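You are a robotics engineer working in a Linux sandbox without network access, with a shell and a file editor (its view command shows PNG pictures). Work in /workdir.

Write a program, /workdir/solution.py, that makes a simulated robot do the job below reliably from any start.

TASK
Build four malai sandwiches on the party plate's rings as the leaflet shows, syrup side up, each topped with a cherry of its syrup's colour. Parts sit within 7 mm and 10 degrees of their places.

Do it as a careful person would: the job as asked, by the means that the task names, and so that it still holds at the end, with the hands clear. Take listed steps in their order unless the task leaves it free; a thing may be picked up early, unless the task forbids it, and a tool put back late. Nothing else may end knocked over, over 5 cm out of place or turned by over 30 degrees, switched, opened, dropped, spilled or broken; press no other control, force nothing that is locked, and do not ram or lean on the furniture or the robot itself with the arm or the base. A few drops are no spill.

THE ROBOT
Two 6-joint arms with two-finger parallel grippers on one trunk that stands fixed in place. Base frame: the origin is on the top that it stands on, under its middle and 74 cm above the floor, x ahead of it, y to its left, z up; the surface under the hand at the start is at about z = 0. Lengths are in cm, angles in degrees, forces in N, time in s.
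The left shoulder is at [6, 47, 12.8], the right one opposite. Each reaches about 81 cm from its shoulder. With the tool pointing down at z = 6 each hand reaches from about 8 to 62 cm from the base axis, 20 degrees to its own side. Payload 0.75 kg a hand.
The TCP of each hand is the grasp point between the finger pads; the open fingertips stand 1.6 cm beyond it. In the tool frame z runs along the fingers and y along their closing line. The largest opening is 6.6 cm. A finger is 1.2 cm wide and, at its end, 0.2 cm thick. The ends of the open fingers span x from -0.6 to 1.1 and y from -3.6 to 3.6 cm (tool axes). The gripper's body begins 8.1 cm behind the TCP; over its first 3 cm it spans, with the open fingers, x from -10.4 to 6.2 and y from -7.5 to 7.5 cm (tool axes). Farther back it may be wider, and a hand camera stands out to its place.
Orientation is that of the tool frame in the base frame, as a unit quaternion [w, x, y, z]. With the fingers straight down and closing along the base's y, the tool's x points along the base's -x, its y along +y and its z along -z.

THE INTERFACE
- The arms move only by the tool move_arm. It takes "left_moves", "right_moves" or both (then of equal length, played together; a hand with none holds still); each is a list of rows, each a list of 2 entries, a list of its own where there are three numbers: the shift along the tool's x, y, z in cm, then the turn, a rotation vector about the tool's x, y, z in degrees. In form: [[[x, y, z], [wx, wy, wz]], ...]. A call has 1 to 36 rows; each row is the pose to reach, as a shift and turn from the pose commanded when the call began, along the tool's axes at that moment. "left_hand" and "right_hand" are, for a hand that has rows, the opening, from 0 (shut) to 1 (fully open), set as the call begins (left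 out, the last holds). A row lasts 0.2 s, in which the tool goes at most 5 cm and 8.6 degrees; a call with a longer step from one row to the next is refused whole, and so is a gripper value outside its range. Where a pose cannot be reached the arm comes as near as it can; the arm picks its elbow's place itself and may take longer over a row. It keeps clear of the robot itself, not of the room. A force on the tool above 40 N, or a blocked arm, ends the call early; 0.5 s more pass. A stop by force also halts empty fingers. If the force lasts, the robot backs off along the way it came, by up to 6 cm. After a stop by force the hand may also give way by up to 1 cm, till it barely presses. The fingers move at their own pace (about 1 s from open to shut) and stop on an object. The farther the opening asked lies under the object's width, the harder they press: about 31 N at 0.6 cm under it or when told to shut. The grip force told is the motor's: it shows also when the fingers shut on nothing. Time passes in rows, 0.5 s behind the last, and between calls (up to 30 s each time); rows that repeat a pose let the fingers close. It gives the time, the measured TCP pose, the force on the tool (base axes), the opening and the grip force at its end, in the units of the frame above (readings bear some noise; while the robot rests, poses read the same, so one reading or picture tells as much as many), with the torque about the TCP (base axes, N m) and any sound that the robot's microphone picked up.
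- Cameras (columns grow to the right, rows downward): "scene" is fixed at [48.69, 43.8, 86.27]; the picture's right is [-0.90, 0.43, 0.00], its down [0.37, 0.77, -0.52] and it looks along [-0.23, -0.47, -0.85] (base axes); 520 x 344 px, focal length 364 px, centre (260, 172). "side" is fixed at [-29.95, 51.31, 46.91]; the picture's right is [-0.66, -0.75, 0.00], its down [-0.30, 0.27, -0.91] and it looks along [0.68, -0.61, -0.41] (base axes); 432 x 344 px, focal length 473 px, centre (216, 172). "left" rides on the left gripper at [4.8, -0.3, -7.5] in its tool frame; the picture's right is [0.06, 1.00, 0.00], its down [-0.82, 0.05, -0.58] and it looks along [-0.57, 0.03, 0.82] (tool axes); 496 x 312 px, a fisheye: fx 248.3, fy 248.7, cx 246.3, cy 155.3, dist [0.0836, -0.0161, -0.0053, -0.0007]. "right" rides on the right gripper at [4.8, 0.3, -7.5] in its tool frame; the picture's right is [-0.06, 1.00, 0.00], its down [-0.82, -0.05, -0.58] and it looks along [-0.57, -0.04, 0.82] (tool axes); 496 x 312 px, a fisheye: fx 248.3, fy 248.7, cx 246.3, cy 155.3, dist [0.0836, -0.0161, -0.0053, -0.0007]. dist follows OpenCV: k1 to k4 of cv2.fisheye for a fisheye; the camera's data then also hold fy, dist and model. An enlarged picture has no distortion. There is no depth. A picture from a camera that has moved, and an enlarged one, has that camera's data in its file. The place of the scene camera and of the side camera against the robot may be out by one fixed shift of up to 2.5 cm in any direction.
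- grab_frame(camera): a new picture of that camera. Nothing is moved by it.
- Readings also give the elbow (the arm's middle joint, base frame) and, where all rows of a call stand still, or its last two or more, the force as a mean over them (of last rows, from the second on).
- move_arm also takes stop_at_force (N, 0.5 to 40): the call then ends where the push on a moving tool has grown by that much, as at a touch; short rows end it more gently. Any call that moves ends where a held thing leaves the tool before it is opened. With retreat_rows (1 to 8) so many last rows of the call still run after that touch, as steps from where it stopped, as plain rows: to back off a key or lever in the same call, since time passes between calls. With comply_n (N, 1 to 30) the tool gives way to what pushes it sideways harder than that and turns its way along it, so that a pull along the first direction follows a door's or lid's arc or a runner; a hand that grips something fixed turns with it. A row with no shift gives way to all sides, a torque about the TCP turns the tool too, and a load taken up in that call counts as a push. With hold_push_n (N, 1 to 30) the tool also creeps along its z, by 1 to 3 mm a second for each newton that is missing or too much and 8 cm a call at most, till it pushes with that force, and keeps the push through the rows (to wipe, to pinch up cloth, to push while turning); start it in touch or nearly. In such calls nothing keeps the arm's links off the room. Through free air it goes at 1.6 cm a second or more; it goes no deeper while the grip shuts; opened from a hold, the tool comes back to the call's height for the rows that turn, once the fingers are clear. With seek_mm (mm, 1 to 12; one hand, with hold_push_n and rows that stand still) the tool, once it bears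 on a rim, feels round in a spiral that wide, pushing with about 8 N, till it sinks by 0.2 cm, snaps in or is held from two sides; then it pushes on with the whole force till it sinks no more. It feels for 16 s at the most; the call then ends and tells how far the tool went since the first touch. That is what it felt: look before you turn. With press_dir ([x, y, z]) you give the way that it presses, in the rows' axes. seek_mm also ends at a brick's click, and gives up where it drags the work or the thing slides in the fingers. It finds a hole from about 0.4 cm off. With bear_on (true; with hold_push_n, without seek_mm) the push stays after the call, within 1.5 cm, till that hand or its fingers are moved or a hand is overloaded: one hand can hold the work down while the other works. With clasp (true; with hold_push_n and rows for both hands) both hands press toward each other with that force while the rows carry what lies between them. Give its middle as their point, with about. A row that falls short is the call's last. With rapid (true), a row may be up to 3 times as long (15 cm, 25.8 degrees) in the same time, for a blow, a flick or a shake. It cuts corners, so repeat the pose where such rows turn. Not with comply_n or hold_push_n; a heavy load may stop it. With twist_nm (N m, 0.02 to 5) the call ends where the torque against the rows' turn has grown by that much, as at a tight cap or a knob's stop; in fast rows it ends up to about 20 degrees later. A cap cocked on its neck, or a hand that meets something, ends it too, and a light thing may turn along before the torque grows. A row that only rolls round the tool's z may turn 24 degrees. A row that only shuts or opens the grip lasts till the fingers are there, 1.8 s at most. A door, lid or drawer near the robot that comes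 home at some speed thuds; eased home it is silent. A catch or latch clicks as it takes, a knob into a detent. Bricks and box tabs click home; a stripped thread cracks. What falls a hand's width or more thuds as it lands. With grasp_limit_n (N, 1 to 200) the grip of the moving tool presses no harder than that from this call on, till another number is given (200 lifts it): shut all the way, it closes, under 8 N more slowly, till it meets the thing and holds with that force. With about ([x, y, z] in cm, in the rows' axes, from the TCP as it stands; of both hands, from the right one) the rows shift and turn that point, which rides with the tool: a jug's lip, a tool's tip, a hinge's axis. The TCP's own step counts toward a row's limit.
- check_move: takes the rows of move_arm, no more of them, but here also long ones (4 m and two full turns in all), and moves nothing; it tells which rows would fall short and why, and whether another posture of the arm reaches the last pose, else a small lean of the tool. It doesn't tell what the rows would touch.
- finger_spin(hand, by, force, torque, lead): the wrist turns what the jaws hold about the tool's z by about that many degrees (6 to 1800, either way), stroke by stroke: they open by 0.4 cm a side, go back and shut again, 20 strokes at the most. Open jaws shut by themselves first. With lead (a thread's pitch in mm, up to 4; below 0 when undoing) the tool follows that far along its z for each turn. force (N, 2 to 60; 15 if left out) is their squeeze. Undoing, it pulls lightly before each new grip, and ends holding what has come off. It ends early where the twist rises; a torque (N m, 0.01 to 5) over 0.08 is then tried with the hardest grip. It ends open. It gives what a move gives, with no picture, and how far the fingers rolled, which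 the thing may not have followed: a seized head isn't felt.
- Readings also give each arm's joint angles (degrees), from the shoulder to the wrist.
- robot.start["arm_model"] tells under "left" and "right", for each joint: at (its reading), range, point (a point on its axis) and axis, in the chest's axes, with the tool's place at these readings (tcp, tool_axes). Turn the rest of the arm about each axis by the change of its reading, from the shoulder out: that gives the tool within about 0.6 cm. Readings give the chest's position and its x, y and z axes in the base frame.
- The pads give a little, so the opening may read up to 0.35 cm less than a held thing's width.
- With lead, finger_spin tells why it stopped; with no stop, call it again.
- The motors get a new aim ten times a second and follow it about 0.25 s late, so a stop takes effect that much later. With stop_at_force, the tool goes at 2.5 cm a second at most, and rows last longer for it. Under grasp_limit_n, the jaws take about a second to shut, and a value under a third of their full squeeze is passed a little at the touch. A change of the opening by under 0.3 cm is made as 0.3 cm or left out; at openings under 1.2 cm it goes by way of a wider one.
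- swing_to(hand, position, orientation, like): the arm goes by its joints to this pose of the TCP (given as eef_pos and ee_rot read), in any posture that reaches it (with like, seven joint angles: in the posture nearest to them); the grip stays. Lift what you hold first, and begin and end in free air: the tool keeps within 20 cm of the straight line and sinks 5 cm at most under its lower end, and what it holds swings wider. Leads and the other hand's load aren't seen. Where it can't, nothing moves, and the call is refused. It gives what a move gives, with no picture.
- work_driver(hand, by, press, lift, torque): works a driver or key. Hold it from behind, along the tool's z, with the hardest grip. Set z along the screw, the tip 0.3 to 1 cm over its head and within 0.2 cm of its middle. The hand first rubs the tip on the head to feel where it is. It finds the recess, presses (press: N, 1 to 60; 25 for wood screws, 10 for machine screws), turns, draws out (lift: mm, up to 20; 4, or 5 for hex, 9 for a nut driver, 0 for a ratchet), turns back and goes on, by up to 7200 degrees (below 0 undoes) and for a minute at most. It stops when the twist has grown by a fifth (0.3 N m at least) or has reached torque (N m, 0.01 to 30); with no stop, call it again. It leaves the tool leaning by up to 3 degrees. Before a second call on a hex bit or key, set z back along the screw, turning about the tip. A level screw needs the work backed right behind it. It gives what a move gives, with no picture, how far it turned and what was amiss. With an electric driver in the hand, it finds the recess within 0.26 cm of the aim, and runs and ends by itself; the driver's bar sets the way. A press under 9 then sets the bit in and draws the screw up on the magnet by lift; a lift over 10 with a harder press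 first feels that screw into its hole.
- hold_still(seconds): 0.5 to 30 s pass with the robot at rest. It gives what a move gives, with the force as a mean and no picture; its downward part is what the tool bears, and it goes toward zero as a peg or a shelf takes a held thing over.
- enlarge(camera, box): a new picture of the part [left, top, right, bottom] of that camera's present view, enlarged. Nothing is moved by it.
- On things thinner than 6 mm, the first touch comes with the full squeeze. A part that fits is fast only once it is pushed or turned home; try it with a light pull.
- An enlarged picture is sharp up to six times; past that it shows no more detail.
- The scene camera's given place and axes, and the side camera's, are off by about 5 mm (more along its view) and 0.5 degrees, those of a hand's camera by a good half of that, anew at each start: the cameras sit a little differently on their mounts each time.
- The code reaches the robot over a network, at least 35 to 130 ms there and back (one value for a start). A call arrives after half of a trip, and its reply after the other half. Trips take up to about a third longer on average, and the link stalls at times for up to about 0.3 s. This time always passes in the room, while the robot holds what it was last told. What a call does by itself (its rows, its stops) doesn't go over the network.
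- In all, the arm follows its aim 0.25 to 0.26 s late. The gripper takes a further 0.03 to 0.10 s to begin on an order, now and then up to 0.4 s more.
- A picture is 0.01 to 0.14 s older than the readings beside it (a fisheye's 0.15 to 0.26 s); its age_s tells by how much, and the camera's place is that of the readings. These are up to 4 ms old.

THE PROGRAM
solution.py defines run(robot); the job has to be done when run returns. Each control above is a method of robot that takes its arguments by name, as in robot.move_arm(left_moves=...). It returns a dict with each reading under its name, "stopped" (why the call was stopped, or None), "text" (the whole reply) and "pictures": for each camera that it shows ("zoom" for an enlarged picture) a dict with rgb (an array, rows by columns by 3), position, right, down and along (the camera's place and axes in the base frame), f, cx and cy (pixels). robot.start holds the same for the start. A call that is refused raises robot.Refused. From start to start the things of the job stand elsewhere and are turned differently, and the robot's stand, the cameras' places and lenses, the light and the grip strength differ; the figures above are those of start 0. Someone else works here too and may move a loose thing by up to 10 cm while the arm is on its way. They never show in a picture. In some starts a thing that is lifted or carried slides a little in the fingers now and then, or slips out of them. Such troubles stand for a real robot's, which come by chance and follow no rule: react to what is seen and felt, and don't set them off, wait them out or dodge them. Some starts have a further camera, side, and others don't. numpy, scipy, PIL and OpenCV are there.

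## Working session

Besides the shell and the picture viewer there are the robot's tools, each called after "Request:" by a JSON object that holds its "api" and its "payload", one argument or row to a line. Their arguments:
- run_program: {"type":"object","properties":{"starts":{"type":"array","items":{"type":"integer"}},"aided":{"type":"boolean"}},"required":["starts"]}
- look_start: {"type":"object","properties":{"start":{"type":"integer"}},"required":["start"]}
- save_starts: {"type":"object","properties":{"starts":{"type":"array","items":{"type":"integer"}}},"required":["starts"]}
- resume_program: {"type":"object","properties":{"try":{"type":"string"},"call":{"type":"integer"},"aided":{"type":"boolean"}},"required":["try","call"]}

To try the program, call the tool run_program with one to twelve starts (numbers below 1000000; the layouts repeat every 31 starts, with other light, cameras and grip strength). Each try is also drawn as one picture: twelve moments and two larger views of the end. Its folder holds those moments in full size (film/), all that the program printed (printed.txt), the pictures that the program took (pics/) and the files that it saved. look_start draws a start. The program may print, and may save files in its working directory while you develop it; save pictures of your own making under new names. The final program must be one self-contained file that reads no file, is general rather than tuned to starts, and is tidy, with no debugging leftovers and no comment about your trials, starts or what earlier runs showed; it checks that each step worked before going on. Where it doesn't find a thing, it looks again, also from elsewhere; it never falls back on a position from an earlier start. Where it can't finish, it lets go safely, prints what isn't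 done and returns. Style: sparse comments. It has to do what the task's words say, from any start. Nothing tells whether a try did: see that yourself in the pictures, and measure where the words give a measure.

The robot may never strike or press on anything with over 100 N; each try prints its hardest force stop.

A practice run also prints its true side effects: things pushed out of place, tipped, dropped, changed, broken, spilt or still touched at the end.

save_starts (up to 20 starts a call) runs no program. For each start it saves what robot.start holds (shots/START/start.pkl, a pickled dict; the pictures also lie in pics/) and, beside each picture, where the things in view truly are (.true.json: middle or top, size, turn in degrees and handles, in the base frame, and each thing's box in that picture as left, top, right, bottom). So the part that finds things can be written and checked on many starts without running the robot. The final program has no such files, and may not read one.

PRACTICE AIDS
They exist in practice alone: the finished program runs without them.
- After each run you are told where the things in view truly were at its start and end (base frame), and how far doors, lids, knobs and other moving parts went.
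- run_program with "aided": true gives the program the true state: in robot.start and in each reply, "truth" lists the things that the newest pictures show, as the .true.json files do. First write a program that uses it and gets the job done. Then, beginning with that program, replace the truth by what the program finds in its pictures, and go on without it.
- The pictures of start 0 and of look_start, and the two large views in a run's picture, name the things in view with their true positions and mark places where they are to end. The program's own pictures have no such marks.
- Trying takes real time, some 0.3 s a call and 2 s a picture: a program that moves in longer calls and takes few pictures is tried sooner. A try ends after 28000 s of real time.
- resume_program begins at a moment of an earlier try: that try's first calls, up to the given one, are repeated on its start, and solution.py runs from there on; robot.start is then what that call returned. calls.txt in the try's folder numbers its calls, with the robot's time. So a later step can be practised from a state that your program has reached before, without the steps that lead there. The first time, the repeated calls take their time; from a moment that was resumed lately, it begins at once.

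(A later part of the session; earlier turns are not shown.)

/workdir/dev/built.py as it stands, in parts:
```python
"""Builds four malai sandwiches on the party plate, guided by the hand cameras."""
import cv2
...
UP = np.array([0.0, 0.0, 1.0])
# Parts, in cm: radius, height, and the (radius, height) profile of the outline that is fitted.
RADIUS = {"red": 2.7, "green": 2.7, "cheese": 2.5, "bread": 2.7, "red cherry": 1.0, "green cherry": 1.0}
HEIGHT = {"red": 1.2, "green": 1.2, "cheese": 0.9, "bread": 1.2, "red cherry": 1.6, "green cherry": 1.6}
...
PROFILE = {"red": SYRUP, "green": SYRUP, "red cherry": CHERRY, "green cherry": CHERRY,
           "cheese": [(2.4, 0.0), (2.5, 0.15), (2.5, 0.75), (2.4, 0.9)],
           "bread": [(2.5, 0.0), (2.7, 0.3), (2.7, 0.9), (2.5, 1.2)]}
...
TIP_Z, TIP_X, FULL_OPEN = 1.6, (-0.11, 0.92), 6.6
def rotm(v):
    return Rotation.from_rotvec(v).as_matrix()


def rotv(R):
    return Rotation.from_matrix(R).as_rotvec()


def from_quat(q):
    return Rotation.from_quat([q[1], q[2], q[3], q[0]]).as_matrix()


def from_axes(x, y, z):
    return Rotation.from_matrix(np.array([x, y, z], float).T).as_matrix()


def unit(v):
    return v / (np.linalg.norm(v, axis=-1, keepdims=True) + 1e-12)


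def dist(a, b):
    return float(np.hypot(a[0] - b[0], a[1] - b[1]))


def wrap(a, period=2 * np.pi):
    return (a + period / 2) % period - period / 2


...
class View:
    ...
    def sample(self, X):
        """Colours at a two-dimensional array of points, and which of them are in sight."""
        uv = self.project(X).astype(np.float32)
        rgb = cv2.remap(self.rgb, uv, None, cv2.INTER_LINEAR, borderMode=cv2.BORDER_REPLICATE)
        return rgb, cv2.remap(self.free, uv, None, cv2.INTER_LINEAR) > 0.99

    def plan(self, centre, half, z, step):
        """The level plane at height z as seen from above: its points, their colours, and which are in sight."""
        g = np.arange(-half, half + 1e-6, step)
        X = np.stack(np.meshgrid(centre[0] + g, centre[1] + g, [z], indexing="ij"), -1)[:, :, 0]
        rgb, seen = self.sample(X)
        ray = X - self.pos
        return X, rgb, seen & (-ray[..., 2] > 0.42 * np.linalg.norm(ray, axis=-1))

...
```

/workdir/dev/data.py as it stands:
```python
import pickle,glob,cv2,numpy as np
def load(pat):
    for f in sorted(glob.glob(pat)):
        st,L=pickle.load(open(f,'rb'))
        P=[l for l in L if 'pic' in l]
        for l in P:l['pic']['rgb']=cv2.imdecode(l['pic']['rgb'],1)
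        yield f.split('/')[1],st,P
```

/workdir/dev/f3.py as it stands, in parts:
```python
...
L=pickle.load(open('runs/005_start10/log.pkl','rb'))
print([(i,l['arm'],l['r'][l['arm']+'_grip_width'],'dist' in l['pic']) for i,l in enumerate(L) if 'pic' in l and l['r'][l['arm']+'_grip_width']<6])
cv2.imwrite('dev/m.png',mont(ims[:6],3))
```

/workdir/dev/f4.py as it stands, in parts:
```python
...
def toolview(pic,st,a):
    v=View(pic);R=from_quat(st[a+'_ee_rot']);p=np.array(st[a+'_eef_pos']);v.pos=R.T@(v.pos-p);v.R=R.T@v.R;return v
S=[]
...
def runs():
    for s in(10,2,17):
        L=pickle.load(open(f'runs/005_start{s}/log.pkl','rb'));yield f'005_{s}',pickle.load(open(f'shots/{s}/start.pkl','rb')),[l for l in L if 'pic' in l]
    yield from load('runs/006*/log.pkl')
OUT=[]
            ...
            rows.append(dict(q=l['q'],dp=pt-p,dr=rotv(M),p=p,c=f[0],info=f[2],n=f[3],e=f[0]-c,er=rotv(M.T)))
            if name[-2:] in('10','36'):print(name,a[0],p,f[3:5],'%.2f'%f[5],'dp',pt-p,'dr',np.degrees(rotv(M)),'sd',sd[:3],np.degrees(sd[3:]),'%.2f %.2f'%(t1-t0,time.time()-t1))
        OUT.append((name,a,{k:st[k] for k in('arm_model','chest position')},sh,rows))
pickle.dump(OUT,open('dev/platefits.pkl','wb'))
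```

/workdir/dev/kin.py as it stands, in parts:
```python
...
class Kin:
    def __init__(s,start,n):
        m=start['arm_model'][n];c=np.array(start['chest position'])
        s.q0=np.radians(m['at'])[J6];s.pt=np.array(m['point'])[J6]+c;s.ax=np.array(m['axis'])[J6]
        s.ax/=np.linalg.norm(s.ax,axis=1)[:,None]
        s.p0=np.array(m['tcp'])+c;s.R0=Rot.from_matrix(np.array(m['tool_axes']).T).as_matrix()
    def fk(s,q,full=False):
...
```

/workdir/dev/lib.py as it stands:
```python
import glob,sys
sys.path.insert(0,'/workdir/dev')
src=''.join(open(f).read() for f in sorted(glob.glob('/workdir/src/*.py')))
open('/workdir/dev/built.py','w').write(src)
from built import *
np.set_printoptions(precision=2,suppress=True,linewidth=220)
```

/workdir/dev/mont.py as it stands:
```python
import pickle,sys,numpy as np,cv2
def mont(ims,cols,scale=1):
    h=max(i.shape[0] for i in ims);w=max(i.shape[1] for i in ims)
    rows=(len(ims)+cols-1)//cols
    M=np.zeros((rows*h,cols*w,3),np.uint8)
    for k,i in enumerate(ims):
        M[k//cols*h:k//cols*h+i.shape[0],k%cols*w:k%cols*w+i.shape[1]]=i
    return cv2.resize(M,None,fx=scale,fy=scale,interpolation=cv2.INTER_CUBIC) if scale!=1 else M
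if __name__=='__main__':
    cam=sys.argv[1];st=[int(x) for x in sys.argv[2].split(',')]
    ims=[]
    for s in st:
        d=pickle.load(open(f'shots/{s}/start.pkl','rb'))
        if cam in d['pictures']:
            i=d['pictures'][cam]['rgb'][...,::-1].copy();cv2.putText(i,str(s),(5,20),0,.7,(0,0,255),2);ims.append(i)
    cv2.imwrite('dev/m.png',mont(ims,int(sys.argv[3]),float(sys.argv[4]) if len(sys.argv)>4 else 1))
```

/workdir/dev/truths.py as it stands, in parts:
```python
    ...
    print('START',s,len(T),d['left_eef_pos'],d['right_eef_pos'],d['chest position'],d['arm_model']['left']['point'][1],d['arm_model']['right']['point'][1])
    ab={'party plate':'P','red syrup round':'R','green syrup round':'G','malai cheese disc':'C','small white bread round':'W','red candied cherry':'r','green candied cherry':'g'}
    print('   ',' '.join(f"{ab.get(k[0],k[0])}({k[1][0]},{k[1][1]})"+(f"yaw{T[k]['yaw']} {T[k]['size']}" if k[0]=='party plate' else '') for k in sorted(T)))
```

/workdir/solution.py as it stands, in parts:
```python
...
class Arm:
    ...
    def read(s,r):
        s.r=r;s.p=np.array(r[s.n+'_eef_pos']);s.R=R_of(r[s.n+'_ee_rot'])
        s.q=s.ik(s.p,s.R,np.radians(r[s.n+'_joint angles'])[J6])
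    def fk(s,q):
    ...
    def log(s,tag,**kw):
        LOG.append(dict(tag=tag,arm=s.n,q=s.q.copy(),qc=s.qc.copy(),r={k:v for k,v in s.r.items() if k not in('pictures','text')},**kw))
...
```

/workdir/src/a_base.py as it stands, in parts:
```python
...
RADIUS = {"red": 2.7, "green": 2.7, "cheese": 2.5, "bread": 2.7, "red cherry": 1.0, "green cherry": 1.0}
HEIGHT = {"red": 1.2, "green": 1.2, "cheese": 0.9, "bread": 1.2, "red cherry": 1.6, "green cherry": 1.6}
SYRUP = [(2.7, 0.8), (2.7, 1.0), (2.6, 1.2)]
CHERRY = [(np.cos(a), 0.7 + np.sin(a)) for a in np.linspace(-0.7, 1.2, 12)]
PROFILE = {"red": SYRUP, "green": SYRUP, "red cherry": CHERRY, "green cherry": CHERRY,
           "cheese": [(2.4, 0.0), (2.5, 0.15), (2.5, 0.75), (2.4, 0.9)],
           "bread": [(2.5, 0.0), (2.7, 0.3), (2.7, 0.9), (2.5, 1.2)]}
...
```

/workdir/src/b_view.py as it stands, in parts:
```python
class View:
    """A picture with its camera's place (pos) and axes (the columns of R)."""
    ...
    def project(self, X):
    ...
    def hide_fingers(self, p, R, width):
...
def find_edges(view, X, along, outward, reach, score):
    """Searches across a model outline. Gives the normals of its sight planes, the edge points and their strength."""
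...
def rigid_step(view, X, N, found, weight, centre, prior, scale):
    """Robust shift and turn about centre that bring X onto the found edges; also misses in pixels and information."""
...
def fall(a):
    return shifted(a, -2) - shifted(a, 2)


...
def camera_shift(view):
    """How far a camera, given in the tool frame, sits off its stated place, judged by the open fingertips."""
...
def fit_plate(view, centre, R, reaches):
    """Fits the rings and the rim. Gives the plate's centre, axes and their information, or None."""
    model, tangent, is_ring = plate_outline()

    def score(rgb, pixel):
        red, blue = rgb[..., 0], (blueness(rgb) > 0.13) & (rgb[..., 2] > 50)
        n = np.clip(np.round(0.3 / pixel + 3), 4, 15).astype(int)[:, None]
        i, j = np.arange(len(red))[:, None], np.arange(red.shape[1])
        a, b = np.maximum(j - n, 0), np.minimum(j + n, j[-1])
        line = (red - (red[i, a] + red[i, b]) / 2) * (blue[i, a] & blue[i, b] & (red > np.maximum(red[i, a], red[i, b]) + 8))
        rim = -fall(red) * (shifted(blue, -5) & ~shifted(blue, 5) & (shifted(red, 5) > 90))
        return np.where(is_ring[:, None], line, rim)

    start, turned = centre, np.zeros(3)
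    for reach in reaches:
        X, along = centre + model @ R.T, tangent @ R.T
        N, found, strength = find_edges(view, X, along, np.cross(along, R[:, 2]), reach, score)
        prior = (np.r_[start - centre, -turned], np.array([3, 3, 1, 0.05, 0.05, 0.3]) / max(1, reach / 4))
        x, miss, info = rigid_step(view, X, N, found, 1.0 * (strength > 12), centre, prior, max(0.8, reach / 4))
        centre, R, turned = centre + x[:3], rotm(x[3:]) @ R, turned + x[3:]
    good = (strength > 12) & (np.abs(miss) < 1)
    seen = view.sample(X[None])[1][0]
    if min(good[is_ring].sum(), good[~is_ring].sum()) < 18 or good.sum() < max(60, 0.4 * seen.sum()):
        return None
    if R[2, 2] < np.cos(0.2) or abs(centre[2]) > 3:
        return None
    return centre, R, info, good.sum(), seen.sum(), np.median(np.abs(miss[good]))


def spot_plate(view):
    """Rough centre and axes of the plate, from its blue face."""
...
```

```bash
cd /workdir; sed -i 's/    return centre, R, info, good.sum(), seen.sum(), np.median(np.abs(miss\[good\]))/    return centre, R, info/' src/b_view.py
cat > src/d_arm.py <<'E'
class Blocked(Exception):
    """The arm did not get where it was sent."""


def tool_axes(heading, tilt):
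    """Fingers down with a level closing line, leaning by tilt toward the heading."""
    return rotm(UP * heading) @ rotm([0, -tilt, 0]) @ np.diag([-1.0, 1.0, -1.0])


def skew(v):
    return np.cross(np.eye(3), v)


class Arm:
    """One arm with its camera. Poses are true ones: the joints' zero errors are learnt from views of the plate."""

    JOINTS = [0, 1, 3, 4, 5, 6]

    def __init__(self, robot, name):
        self.robot, self.name = robot, name
        start = robot.start
        model, chest = start["arm_model"][name], np.array(start["chest position"])
        self.q0 = np.radians(model["at"])[self.JOINTS]
        self.limits = np.radians(model["range"])[self.JOINTS]
        self.points = np.array(model["point"])[self.JOINTS] + chest
        self.axes = unit(np.array(model["axis"])[self.JOINTS])
        self.p0, self.R0 = np.array(model["tcp"]) + chest, from_axes(*model["tool_axes"])
        self.shoulder = self.points[1]
        self.side = np.sign(self.shoulder[1])
        # Filter state: six joint offsets, a height offset, and the plate's x, y and yaw.
        self.state = np.zeros(10)
        self.cov = np.diag(np.r_[np.radians([1.2, 0.7, 0.7, 2.5, 1.5, 2.5]), 0.2, 50, 50, 1] ** 2)
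        self.read(start)
        self.q_sent = self.q.copy()
        camera = View(start["pictures"][name])
        p, R, _ = self.fk(self.q)
        self.cam_pos, self.cam_R = (camera.pos - p) @ R, R.T @ camera.R
        self.cam_shifts = []

    def fk(self, q):
        R, t, axes, points = np.eye(3), np.zeros(3), [], []
        for axis, point, M in zip(self.axes, self.points, rotm(self.axes * (q - self.q0)[:, None])):
            axes.append(R @ axis)
            points.append(R @ point + t)
            t, R = t + R @ (point - M @ point), R @ M
        p = R @ self.p0 + t
        return p, R @ self.R0, np.vstack([np.cross(axes, p - np.array(points)).T, np.array(axes).T])

    def ik(self, p, R, q):
        for _ in range(40):
            a, B, J = self.fk(q)
            miss = np.r_[p - a, rotv(R @ B.T)]
            if np.abs(miss).max() < 1e-4:
                break
            step = np.linalg.solve(J.T @ J + 1e-5 * np.eye(6), J.T @ miss)
            q = q + step * min(1, 0.3 / np.abs(step).max())
        return q

    def read(self, reply):
        self.width = reply[self.name + "_grip_width"]
        self.q = self.ik(np.array(reply[self.name + "_eef_pos"]), from_quat(reply[self.name + "_ee_rot"]),
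                         np.radians(reply[self.name + "_joint angles"])[self.JOINTS])

    def pose(self):
        p, R, _ = self.fk(self.q + self.state[:6])
        return p + UP * self.state[6], R

    def joints_for(self, p, R, near):
        return self.ik(p - UP * self.state[6], R, near + self.state[:6]) - self.state[:6]

    def aim_camera(self, view):
        p, R = self.pose()
        shift = np.median(self.cam_shifts, 0) if self.cam_shifts else 0
        view.pos, view.R = p + R @ (self.cam_pos + shift), R @ self.cam_R

    def look(self):
        view = View(self.robot.grab_frame(camera=self.name)["pictures"][self.name])
        if len(self.cam_shifts) < 5 and self.width > FULL_OPEN - 0.1:
            view.pos, view.R = self.cam_pos, self.cam_R
            shift, agreement = camera_shift(view)
            if agreement > 0.7:
                self.cam_shifts.append(shift)
        self.aim_camera(view)
        view.hide_fingers(*self.pose(), self.width)
        return view

    def learn(self, centre, axes, info):
        """Kalman update from a plate fit: the plate lies level on the table."""
        p, _, J = self.fk(self.q + self.state[:6])
        if self.cov[7, 7] > 100:
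            self.state[7:] = *centre[:2], rotv(axes)[2]
            self.update(J[:2] @ np.eye(6, 10), -J[:2] @ self.state[:6], 0.4 ** 2 * np.eye(2), keep=True)
        lever = np.block([[np.eye(3), -skew(centre - p)], [np.zeros((3, 3)), np.eye(3)]])
        H = np.c_[lever @ J, np.eye(6)[:, 2], -np.eye(6)[:, [0, 1, 5]]]
        miss = np.r_[np.r_[self.state[7:9], 0] - centre, rotv(rotm(UP * self.state[9]) @ axes.T)]
        noise = np.linalg.inv(info + 1e-3 * np.eye(6)) + (lever * np.repeat([0.1, 0.004], 3) ** 2) @ lever.T
        if miss @ np.linalg.solve(H @ self.cov @ H.T + noise, miss) > 25:
            self.cov[7:, 7:] += np.diag([25, 25, 0.1])
        self.update(H, miss, noise)

    def update(self, H, miss, noise, keep=False):
        gain = self.cov @ H.T @ np.linalg.inv(H @ self.cov @ H.T + noise)
        if not keep:
            self.state = self.state + gain @ miss
        self.cov = self.cov - gain @ H @ self.cov


E
cat > src/c_parts.py <<'E'
def tint(kind, rgb):
    """A colour measure that is higher on this kind of part than round it."""
    r, g, b = np.moveaxis(rgb, -1, 0)
    if kind.startswith("red"):
        return np.maximum(r - g, 0) + np.minimum(b - g, 0) / 2
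    if kind.startswith("green"):
        return np.maximum(g - np.maximum(r, b), -5) + np.maximum(g - b, 0) / 2
    if kind == "cheese":
        return np.maximum(np.minimum(r, g) - b, 0)
    return 600 * np.maximum((np.minimum(r, g) - b) / (g + b + 40), -0.03)


def outline(view, kind, base, R):
    """Points of a part's silhouette, with the directions along and out of it."""
    a = np.arange(64) * np.pi / 32
    out = np.c_[np.cos(a), np.sin(a), 0 * a] @ R.T
    along = np.cross(R[:, 2], out)
    rims = np.array([base + r * out + h * R[:, 2] for r, h in PROFILE[kind]])
    N = unit(np.cross(along, rims.mean(0) - view.pos))
    N *= np.sign((N * out).sum(1))[:, None]
    return rims[(unit(rims - view.pos) * N).sum(-1).argmax(0), np.arange(len(a))], along, out


def fit_part(view, kind, base, R=np.eye(3), slack=(2, 2, 1), reaches=(12, 8, 4, 3, 2)):
    """Fits a part's outline. Gives the middle of its underside and the share of the outline that agrees."""
    start = base
    for reach in reaches:
        X, along, out = outline(view, kind, base, R)
        N, found, strength = find_edges(view, X, along, out, reach, lambda rgb, _: fall(tint(kind, rgb)))
        weight = np.clip(strength / (np.percentile(strength, 70) + 1), 0, 1) ** 2 * (strength > 3)
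        x, miss, info = rigid_step(view, X, N, found, weight, base, (start - base, np.array(slack) * 2), max(1.2, reach / 3))
        base = base + x
    return base, np.mean((weight > 0.1) & (np.abs(miss) < 1.5)), X, found, weight, miss


E
cat > dev/replay.py <<'E'
from lib import *
from data import load
AB={'red syrup round':'red','green syrup round':'green','malai cheese disc':'cheese','small white bread round':'bread','red candied cherry':'red cherry','green candied cherry':'green cherry'}
class Fake:
    def grab_frame(s,camera):return {'pictures':{camera:s.pic}}
def replay(pat='runs/006*/log.pkl'):
  for name,st,P in load(pat):
    T=[(AB[t['name']],np.array(t['centre'])-UP*HEIGHT[AB[t['name']]]/2) for t in st['truth'] if t['name'] in AB]
    for a in('left','right'):
        Q=[l for l in P if l['arm']==a and 'dist' in l['pic']]
        rb=Fake();rb.start=dict(st,**Q[0]['r']);rb.start['pictures']={a:Q[0]['pic']}
        A=Arm(rb,a)
        for l in Q[-3:]+Q[:4]:
            A.read(l['r']);rb.pic=l['pic'];v=A.look();g=spot_plate(v);f=g and fit_plate(v,*g,(24,16,8,4,3,2))
            if f:A.learn(*f)
        V=[]
        for l in Q:
            A.read(l['r']);rb.pic=l['pic'];v=A.look();v.p=A.pose()[0];V.append(v)
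        yield name,A,V,T,st
E
cat > dev/f6.py <<'E'
from replay import *
from mont import mont
res={};ims={}
for name,A,V,T,st in replay():
    pl=[t for t in st['truth'] if t['name']=='party plate'][0]
    print(name,A.name,np.degrees(A.state[:6]),A.state[6].round(2),'plate err',A.state[7:9]-pl['centre'][:2],np.degrees(wrap(A.state[9]-np.radians(pl['yaw']),np.pi/2)).round(1))
    for i in range(4,16,2):
        k,c=min(T,key=lambda t:dist(t[1],V[i+1].p))
        o=[fit_part(v,k,c+[0,0,0],reaches=(20,12,8,4,3,2)) for v in V[i:i+2]]
        if dist(o[1][0],c)>1.5:print('   far',k,o[0][0]-c,o[1][0]-c,o[0][1],o[1][1]);continue
        res.setdefault(k,[]).append(np.r_[o[0][0][2]-c[2],o[1][0][2]-c[2],o[1][0]-o[0][0],o[0][1],o[1][1]])
        v=V[i+1];u=v.project(c+UP*.6).astype(int);x0=u[0]-75;im=cv2.resize(v.rgb[0:150,x0:x0+150].astype(np.uint8),None,fx=2,fy=2,interpolation=cv2.INTER_CUBIC)
        for X,F,w in zip(*o[1][2:5]):
            for Y,col in((X,(0,0,255)),(F,(0,0,0) if w>.1 else(255,0,255))):
                p=(v.project(Y)-[x0,0]+.5)*2-.5;cv2.circle(im,tuple(p.round().astype(int).tolist()),1,col,-1)
        ims.setdefault(k,[]).append(im[...,::-1])
for k,r in res.items():print(k,len(r),'mean',np.mean(r,0),'sd',np.std(r,0),'min',np.min(r,0)[-2:])
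cv2.imwrite('dev/m.png',mont(ims['bread'][::2][:12]+ims['red'][:3]+ims['green'][:3]+ims['cheese'][::4][:3]+ims['red cherry'][:2]+ims['green cherry'][:1],6))
E
python dev/f6.py
```

```text
006_start31 left [ 1.7   0.49  0.08 -4.93  0.52 -2.47] -0.0 plate err [-0.48  0.03] -0.3
006_start31 right [ 1.14  0.21 -0.19 -2.76  1.43  0.3 ] -0.05 plate err [-0.75 -0.14] 0.6
006_start36 left [-0.59  0.18 -0.21  1.69 -1.34 -0.93] -0.06 plate err [ 0.3  -0.13] -0.5
006_start36 right [ 0.01  0.24 -0.2  -0.02  0.19 -3.76] -0.04 plate err [-0.09  0.03] -0.4
006_start38 left [ 0.08 -0.02 -0.05 -0.26  0.03  1.67] -0.08 plate err [-0.04 -0.06] -0.5
006_start38 right [-0.71  0.02 -0.14  1.75  0.59 -1.03] -0.13 plate err [-0.06  0.08] -0.6
006_start44 left [ 0.32  0.1  -0.21 -0.86  1.2   0.13] -0.09 plate err [-0.4  -0.21] -0.5
006_start44 right [-1.31 -0.03 -0.62  3.23  1.87  0.2 ] -0.09 plate err [-0.21  0.2 ] -0.9
006_start50 left [-0.43  0.39 -0.49  1.23  0.42  1.97] 0.02 plate err [-0.01 -0.11] 0.3
006_start50 right [ 1.28  0.08 -0.02 -3.25 -0.02 -0.17] -0.15 plate err [-0.3  -0.12] 0.7
006_start55 left [ 0.9  -0.37  0.08 -2.68 -1.55 -0.65] -0.14 plate err [0.5  0.16] 0.4
   far red [ 0.92 -0.02 -0.94] [ 5.69 -3.28 -5.77] 0.921875 0.21875
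006_start55 right [ 1.08  0.1  -0.09 -2.6  -0.25  3.96] -0.15 plate err [-0.03 -0.19] 0.8
006_start58 left [ 0.14 -0.02 -0.16 -0.4  -0.47 -3.91] -0.11 plate err [ 0.11 -0.22] -0.8
006_start58 right [-0.61  0.13 -0.28  1.52  0.37  2.55] -0.13 plate err [0.04 0.08] -0.6
006_start61 left [-1.09  0.33 -0.09  3.14  1.56  0.44] 0.05 plate err [-0.59 -0.45] -0.5
006_start61 right [ 0.1   0.14  0.12 -0.23  0.07  1.02] -0.08 plate err [-0.22 -0.03] -0.2
red 7 mean [-0.91 -0.62 -0.06 -0.01  0.29  1.    0.9 ] sd [0.06 0.05 0.03 0.03 0.02 0.01 0.02] min [0.98 0.88]
green 8 mean [-0.99 -0.67 -0.07  0.01  0.32  0.98  0.9 ] sd [0.09 0.05 0.04 0.05 0.06 0.03 0.02] min [0.91 0.88]
bread 32 mean [ 0.02  0.05 -0.01  0.02  0.03  0.96  0.92] sd [0.12 0.26 0.08 0.06 0.26 0.05 0.13] min [0.81 0.25]
red cherry 16 mean [-0.73 -0.38 -0.11 -0.    0.35  1.    1.  ] sd [0.13 0.07 0.05 0.06 0.07 0.   0.01] min [1.   0.95]
green cherry 8 mean [-0.96 -0.5  -0.16  0.03  0.46  1.    1.  ] sd [0.15 0.08 0.05 0.03 0.09 0.   0.01] min [1.   0.97]
cheese 24 mean [-0.1  -0.09 -0.02 -0.01  0.01  0.99  0.99] sd [0.15 0.11 0.04 0.04 0.06 0.03 0.01] min [0.88 0.95]
```

View /workdir/dev/m.png

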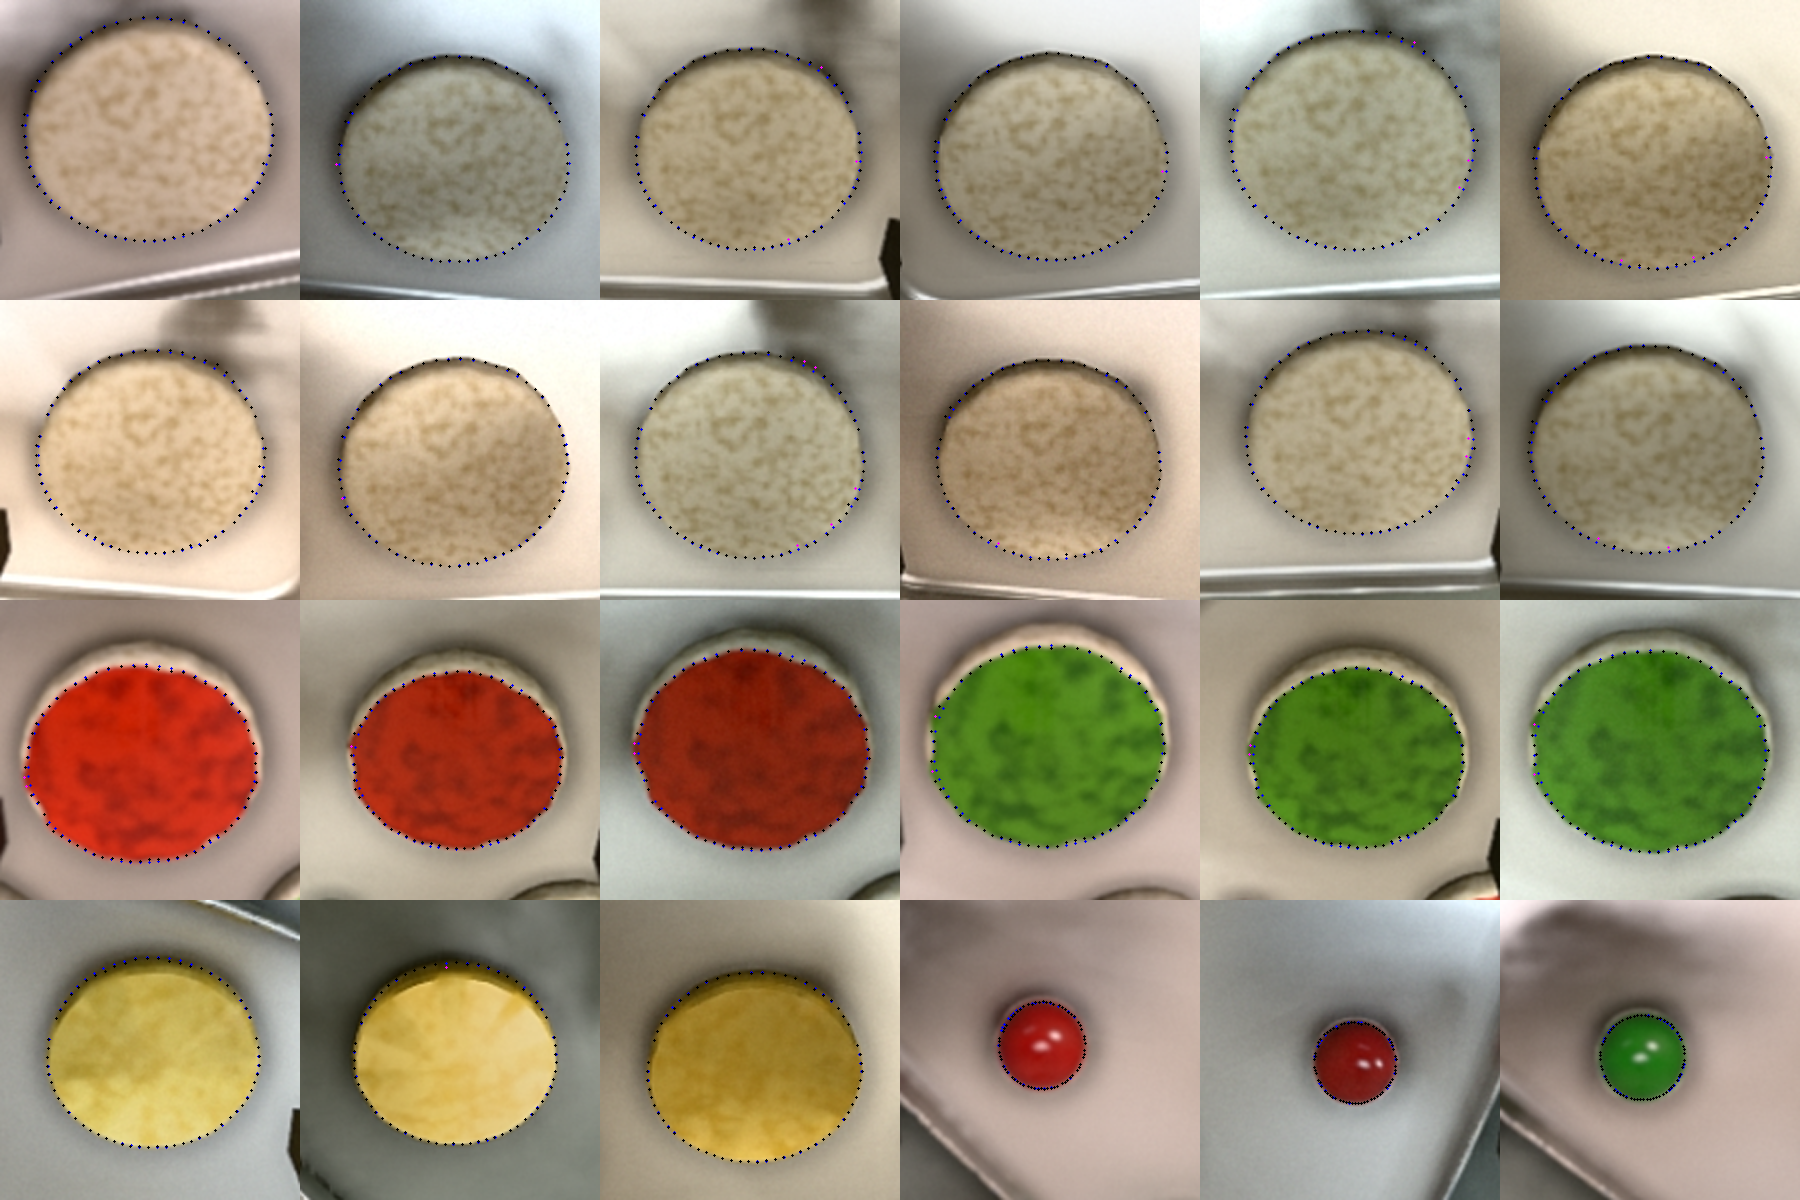

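```bash
cd /workdir; python - <<'E'
import re
s=open('src/a_base.py').read()
s=s.replace('SYRUP = [(2.7, 0.8), (2.7, 1.0), (2.6, 1.2)]','SYRUP = [(2.55, 1.0), (2.48, 1.2)]')
s=s.replace('CHERRY = [(np.cos(a), 0.7 + np.sin(a))','CHERRY = [(0.965 * np.cos(a), 0.7 + 0.965 * np.sin(a))')
s=s.replace('[(2.4, 0.0), (2.5, 0.15), (2.5, 0.75), (2.4, 0.9)]','[(2.38, 0.0), (2.48, 0.15), (2.48, 0.75), (2.38, 0.9)]')
open('src/a_base.py','w').write(s)
E
cat > dev/f7.py <<'E'
from replay import *
import pickle
D=[]
for name,A,V,T,st in replay():
    for v in V:
        X,rgb,seen=v.plan(v.pos,40,1.2,.5);L=np.log(rgb[seen]+10);ab=np.c_[L[:,0]-L[:,1],L[:,1]-L[:,2]]
        m=(np.abs(ab).max(1)<.3)&(L[:,1]>np.log(70));cast=np.median(ab[m],0)
        for k,c in T:
            b,ag,Xo,*_=fit_part(v,k,c,slack=(1,1,.1),reaches=(8,4,2))
            Y,rgb,s=v.plan(b,RADIUS[k]*.55,b[2]+HEIGHT[k]*.8,.15)
            if s.mean()<.95 or ag<.5:continue
            L=np.log(rgb[s]+10);ab=np.median(np.c_[L[:,0]-L[:,1],L[:,1]-L[:,2]],0)
            D.append((k,*(ab-cast),*ab,np.exp(np.median(L[:,1])),np.linalg.norm(b-v.pos),ag,*(b-c)))
cols={'red':(0,0,255),'green':(0,160,0),'cheese':(0,200,230),'bread':(0,0,0),'red cherry':(200,0,200),'green cherry':(200,200,0)}
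im=np.full((800,1400,3),255,np.uint8)
for x in np.arange(-1,2.6,.25):cv2.line(im,(int(400+x*400),0),(int(400+x*400),800),(220,220,220) if x else (0,0,0),1)
for y in np.arange(-.5,1.6,.25):cv2.line(im,(0,int(650-y*400)),(1400,int(650-y*400)),(220,220,220) if y else (0,0,0),1)
for d in D:cv2.circle(im,(int(400+d[1]*400),int(650-d[2]*400)),2,cols[d[0]],-1)
cv2.imwrite('dev/m.png',im)
for k in cols:
    a=np.array([d[1:] for d in D if d[0]==k]);print(k,len(a));print(np.percentile(a,[0,2,50,98,100],0))
E
python dev/f7.py
```

```text
red 85
[[  0.59  -0.04   0.65   0.07  43.6   12.08   0.66  -0.69  -0.82  -0.3 ]
 [  0.65  -0.04   0.72   0.11  45.94  12.47   0.69  -0.48  -0.63  -0.28]
 [  1.09   0.21   1.07   0.3   80.95  30.55   1.     0.12  -0.13  -0.15]
 [  1.24   0.51   1.34   0.6  129.19  47.81   1.     0.76   0.55   0.04]
 [  1.28   0.56   1.37   0.61 137.22  48.33   1.     0.97   0.65   0.04]]
green 72
[[ -0.57   0.43  -0.6    0.6  120.06  11.97   0.5   -0.46  -0.77  -0.35]
 [ -0.57   0.7   -0.57   0.84 125.31  12.35   0.65  -0.46  -0.62  -0.33]
 [ -0.49   1.08  -0.46   1.19 188.01  29.65   1.     0.17  -0.14  -0.15]
 [ -0.31   1.25  -0.26   1.36 245.39  43.07   1.     0.75   0.32   0.02]
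 [ -0.28   1.26  -0.22   1.37 250.85  43.25   1.     0.96   0.55   0.06]]
cheese 176
[[ -0.04   0.1    0.     0.21 109.09  12.18   0.5   -0.74  -0.74  -0.32]
 [  0.05   0.12   0.07   0.24 122.97  12.41   0.65  -0.61  -0.47  -0.25]
 [  0.15   0.47   0.15   0.57 206.87  27.89   1.    -0.13  -0.01  -0.02]
 [  0.19   1.03   0.26   1.15 243.78  47.1    1.     0.28   0.3    0.3 ]
 [  0.21   1.08   0.28   1.22 264.53  49.33   1.     0.6    0.46   0.37]]
bread 286
[[ -0.05  -0.07  -0.02   0.03 118.08  11.88   0.5   -0.79  -0.77  -0.51]
 [ -0.04  -0.03  -0.01   0.08 132.81  12.31   0.5   -0.69  -0.43  -0.27]
 [  0.06   0.05   0.05   0.15 223.58  21.02   0.89  -0.19  -0.02   0.06]
 [  0.11   0.1    0.15   0.26 264.63  49.02   1.     0.46   0.22   0.27]
 [  0.12   0.13   0.17   0.28 264.84  51.08   1.     0.57   0.36   0.37]]
red cherry 136
[[  0.4   -0.11   0.45  -0.05  30.79  12.02   0.52  -0.82  -0.9   -0.28]
 [  0.64  -0.08   0.56  -0.01  38.09  12.3    0.6   -0.6   -0.65  -0.26]
 [  1.15   0.07   1.18   0.18  59.36  26.66   1.    -0.01  -0.08  -0.11]
 [  1.44   0.25   1.43   0.38 138.25  45.26   1.     0.63   0.3    0.05]
 [  1.47   0.27   1.5    0.43 165.84  45.65   1.     0.75   0.37   0.1 ]]
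green cherry 85
[[ -1.12   0.38  -1.1    0.52  91.38  12.19   0.5   -0.69  -1.    -0.36]
 [ -1.06   0.45  -1.02   0.55  96.94  12.64   0.58  -0.52  -0.72  -0.35]
 [ -0.72   0.86  -0.71   0.96 167.78  23.34   0.92   0.08  -0.21  -0.13]
 [ -0.43   1.14  -0.39   1.23 230.21  47.9    1.     0.8    0.36  -0.03]
 [ -0.38   1.19  -0.33   1.24 250.77  51.7    1.     0.88   0.39  -0.02]]
```

View /workdir/dev/m.png

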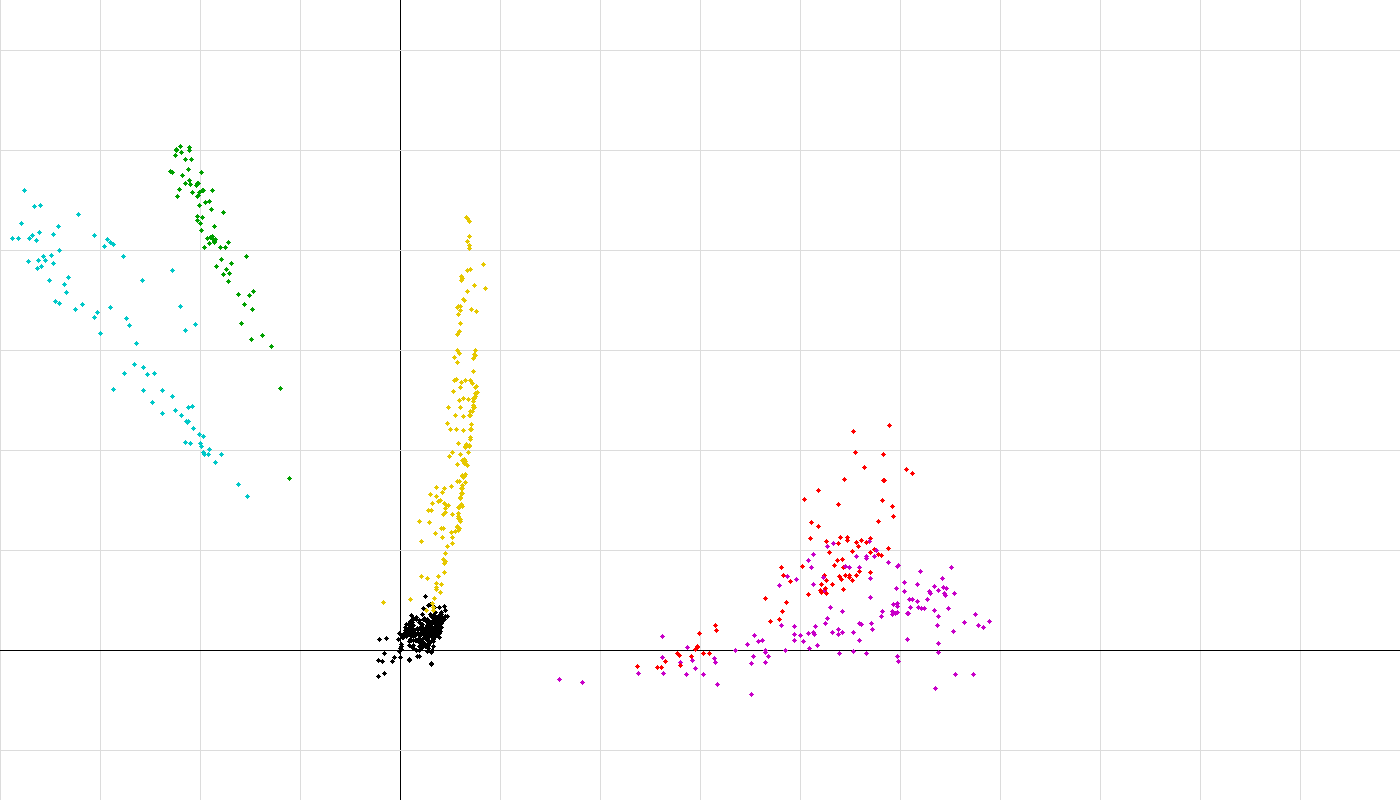

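```bash
cd /workdir; cat > src/c_parts.py <<'E'
def chroma(rgb):
    """Red against green, green against blue, and brightness, all as logarithms."""
    r, g, b = np.moveaxis(np.log(rgb + 10), -1, 0)
    return r - g, g - b, g


def tint(kind, rgb):
    """A colour measure that is higher on this kind of part than round it."""
    r, g, b = np.moveaxis(rgb, -1, 0)
    if kind.startswith("red"):
        return np.maximum(r - g, 0) + np.minimum(b - g, 0) / 2
    if kind.startswith("green"):
        return np.maximum(g - np.maximum(r, b), -5) + np.maximum(g - b, 0) / 2
    if kind == "cheese":
        return np.maximum(np.minimum(r, g) - b, 0)
    redness, yellowness, light = chroma(rgb)
    return 280 * (np.clip(yellowness + np.minimum(redness, 0), -0.1, 0.45) + 0.08 * light)


def outline(view, kind, base, R):
    """Points of a part's silhouette, with the directions along and out of it."""
    a = np.arange(64) * np.pi / 32
    out = np.c_[np.cos(a), np.sin(a), 0 * a] @ R.T
    along = np.cross(R[:, 2], out)
    rims = np.array([base + r * out + h * R[:, 2] for r, h in PROFILE[kind]])
    N = unit(np.cross(along, rims.mean(0) - view.pos))
    N *= np.sign((N * out).sum(1))[:, None]
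    return rims[(unit(rims - view.pos) * N).sum(-1).argmax(0), np.arange(len(a))], along, out


def fit_part(view, kind, base, R=np.eye(3), slack=(4, 4, 2), reach=0.7):
    """Fits a part's outline. Gives the middle of its underside and the share of the outline that agrees."""
    start, pixels = base, view.f[0] / np.linalg.norm(base - view.pos)
    for share in (1, 0.6, 0.3, 0.2, 0.1):
        span = max(2, int(reach * share * pixels + 0.5))
        X, along, out = outline(view, kind, base, R)
        N, found, strength = find_edges(view, X, along, out, span, lambda rgb, _: fall(tint(kind, rgb)))
        weight = np.clip(strength / (np.percentile(strength, 70) + 1), 0, 1) ** 2 * (strength > 4)
        x, miss, _ = rigid_step(view, X, N, found, weight, base, (start - base, np.array(slack)), max(1.2, span / 3))
        base = base + x
    return base, np.mean((weight > 0.1) & (np.abs(miss) < np.clip(0.08 * pixels, 0.8, 1.8)))


def face_colour(view, base, radius, height):
    """Redness and yellowness of a part's top, glare left aside."""
    _, rgb, seen = view.plan(base, 0.6 * radius, base[2] + height, radius / 10)
    if seen.mean() < 0.5:
        return None
    redness, yellowness, light = chroma(rgb[seen])
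    strong = np.abs(redness) + yellowness >= np.median(np.abs(redness) + yellowness)
    return np.median(redness[strong]), np.median(yellowness[strong]), np.exp(np.median(light))


def name_colour(colour, small):
    redness, yellowness, light = colour
    if redness > 0.42 and yellowness < 0.75 * redness:
        return "red cherry" if small else "red"
    if redness < -0.17 and yellowness > 0.3:
        return "green cherry" if small else "green"
    if small or not -0.1 < redness < 0.36 or yellowness < 0.03 or light < 80:
        return None
    return "cheese" if yellowness > 0.36 else "bread"


class Part:
    def __init__(self, kind, base, range_):
        self.kind, self.base, self.range = kind, base, range_


def spot_parts(view, centre, half, z=1.3, lowest=-1.2, highest=1.8):
    """The parts in sight within a square: round patches whose outline has the right size."""
    step = 0.25
    X, rgb, seen = view.plan(centre, half, z, step)
    redness, yellowness, light = chroma(cv2.GaussianBlur(rgb, (0, 0), 0.8))
    warmth = np.where(seen, np.maximum(redness, yellowness) + 0.1 * light, np.nan)
    ways = [np.array([np.cos(a), np.sin(a)]) for a in np.arange(12) * np.pi / 6]
    parts = []
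    for radius, least in ((2.55, 0.025), (0.95, 0.15)):
        padded, n = np.pad(warmth, 16, constant_values=np.nan), len(warmth)
        inner, outer = ([padded[i:i + n, j:j + n] for i, j in (16 + np.round(w * r / step).astype(int) for w in ways)]
                        for r in (0.62 * radius, radius + 0.85))
        drop = np.sort(np.array(inner) - np.array(outer), axis=0)
        score = np.nan_to_num(drop[1] + 0.3 * drop[6]) * (drop[1] > least) * ~np.isnan(drop[8])
        score = cv2.GaussianBlur(score.astype(np.float32), (0, 0), 1.2)
        peaks = np.argwhere((score >= cv2.dilate(score, np.ones((11, 11)))) & (score > least))
        for i, j in sorted(peaks, key=lambda ij: -score[tuple(ij)])[:24]:
            base = X[i, j] - UP * 0.9
            colour = face_colour(view, base, radius, 1.0)
            kind = colour and name_colour(colour, radius < 2)
            if not kind:
                continue
            fitted, agreement = fit_part(view, kind, base, slack=(4, 4, 4))
            if agreement < 0.6 or not lowest < fitted[2] < highest:
                continue
            if all(np.linalg.norm(fitted - p.base) > 1 + (p.kind.split()[0] == kind.split()[0]) for p in parts):
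                parts.append(Part(kind, fitted, np.linalg.norm(fitted - view.pos)))
                parts[-1].dbg = (agreement, score[i, j], colour)
    return parts


E
cat > dev/f8.py <<'E'
from replay import *
from mont import mont
import time
st_={};ims=[];tt=[]
for name,A,V,T,st in replay():
    for vi,v in enumerate(V):
        t0=time.time();Ps=spot_parts(v,v.p,34,lowest=-5,highest=5);tt.append(time.time()-t0);used=set()
        for k,c in T:
            X,al,o=outline(v,k,c,np.eye(3));vis=v.sample((X+.3*o)[None])[1].mean();r=c-v.pos;ang=-r[2]/np.linalg.norm(r)
            m=[p for p in Ps if np.linalg.norm(np.cross(unit(r),p.base-c))<1.5]
            used|={id(p) for p in m}
            if vis>.95 and ang>.5 and abs(c-v.p)[:2].max()<30:
                s=st_.setdefault(k,[0,0,0,[],[]]);s[0]+=1
                if m:s[1]+=1;s[2]+=m[0].kind==k;s[3].append(m[0].base[2]-c[2]);s[4].append(m[0].dbg[0])
                if not m or m[0].kind!=k:
                    u=v.project(c);im=cv2.getRectSubPix(v.rgb,(100,100),tuple(u.tolist())).astype(np.uint8)[...,::-1].copy();im=cv2.resize(im,None,fx=1.5,fy=1.5);cv2.putText(im,'miss '+k+(' '+m[0].kind if m else ''),(2,12),0,.4,(0,0,255),1);cv2.putText(im,f'{name[-2:]}{A.name[0]}{vi}',(2,140),0,.4,(0,0,255),1);ims.append(im)
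        for p in Ps:
            if id(p) not in used and not(p.kind=='green cherry' and A.name=='right' and p.base[0]<33 and p.base[1]<-15) and -1.5<p.base[2]<2:
                print('FP',name[-2:],A.name,vi,p.kind,p.base,'%.2f %.2f'%p.dbg[:2],np.array(p.dbg[2]))
for k,s in st_.items():print(k,s[:3],'z',np.percentile(s[3],[0,2,50,98,100]),'ag',np.percentile(s[4],[2,10,50]))
print(np.mean(tt),len(ims));cv2.imwrite('dev/m.png',mont(ims[:72],12))
E
python dev/f8.py
```

```text
FP 31 left 11 bread [43.6  26.25  0.25] 0.78 0.08 [  0.14   0.17 182.43]
FP 31 left 14 bread [43.93 26.24  0.32] 0.66 0.05 [  0.12   0.13 232.54]
FP 31 right 2 green cherry [ 64.38 -18.53  -0.8 ] 0.69 0.39 [ -0.54   0.75 110.9 ]
FP 31 right 3 green cherry [ 62.14 -18.38  -0.79] 0.64 0.49 [ -0.83   0.9  114.04]
FP 31 right 14 green cherry [ 58.93 -13.17  -0.66] 0.73 0.45 [ -0.89   0.9  120.48]
FP 36 right 2 green cherry [ 62.56 -35.21   0.73] 0.72 0.45 [ -0.55   1.02 119.1 ]
FP 36 right 3 green cherry [ 61.02 -35.42   0.63] 0.62 0.61 [-0.77  1.21 87.04]
FP 44 right 3 green cherry [ 64.12 -17.99  -0.54] 0.66 0.49 [ -0.47   0.97 116.04]
FP 55 left 5 red [29.2  27.6   0.38] 0.95 1.21 [ 1.22  0.63 57.47]
FP 55 left 6 red [29.07 27.63  0.35] 0.77 1.04 [ 1.2   0.48 67.31]
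FP 55 left 7 red [29.13 27.76  0.35] 0.97 1.12 [ 1.25  0.58 66.62]
FP 55 left 16 green cherry [ 59.72 -24.2   -0.82] 0.73 0.40 [ -0.34   0.81 121.93]
FP 55 right 3 green cherry [ 62.27 -22.86   0.68] 0.66 0.51 [-0.69  1.05 98.31]
FP 55 right 14 green cherry [ 59.34 -16.82  -0.22] 0.75 0.35 [ -0.58   0.97 113.48]
FP 58 right 3 green cherry [ 63.94 -18.24  -1.04] 0.61 0.44 [ -0.45   0.83 148.66]
FP 61 right 2 green cherry [ 62.61 -11.31   0.24] 0.64 0.47 [ -0.72   0.91 113.14]
red [63, 62, 62] z [-0.93 -0.82 -0.28  0.04  0.05] ag [0.93 0.94 1.  ]
red cherry [118, 118, 118] z [-3.13 -2.99 -0.81  0.07  0.1 ] ag [0.68 0.87 1.  ]
green [59, 59, 59] z [-1.16 -1.06 -0.28  0.02  0.07] ag [0.91 0.94 1.  ]
green cherry [62, 62, 62] z [-3.93 -3.32 -1.   -0.05 -0.02] ag [0.7  0.78 1.  ]
bread [214, 188, 188] z [-1.13 -0.84  0.04  0.91  1.2 ] ag [0.75 0.89 0.98]
cheese [134, 134, 123] z [-2.03 -1.51 -0.05  0.62  0.9 ] ag [0.79 0.95 1.  ]
0.03506993306310553 38
```

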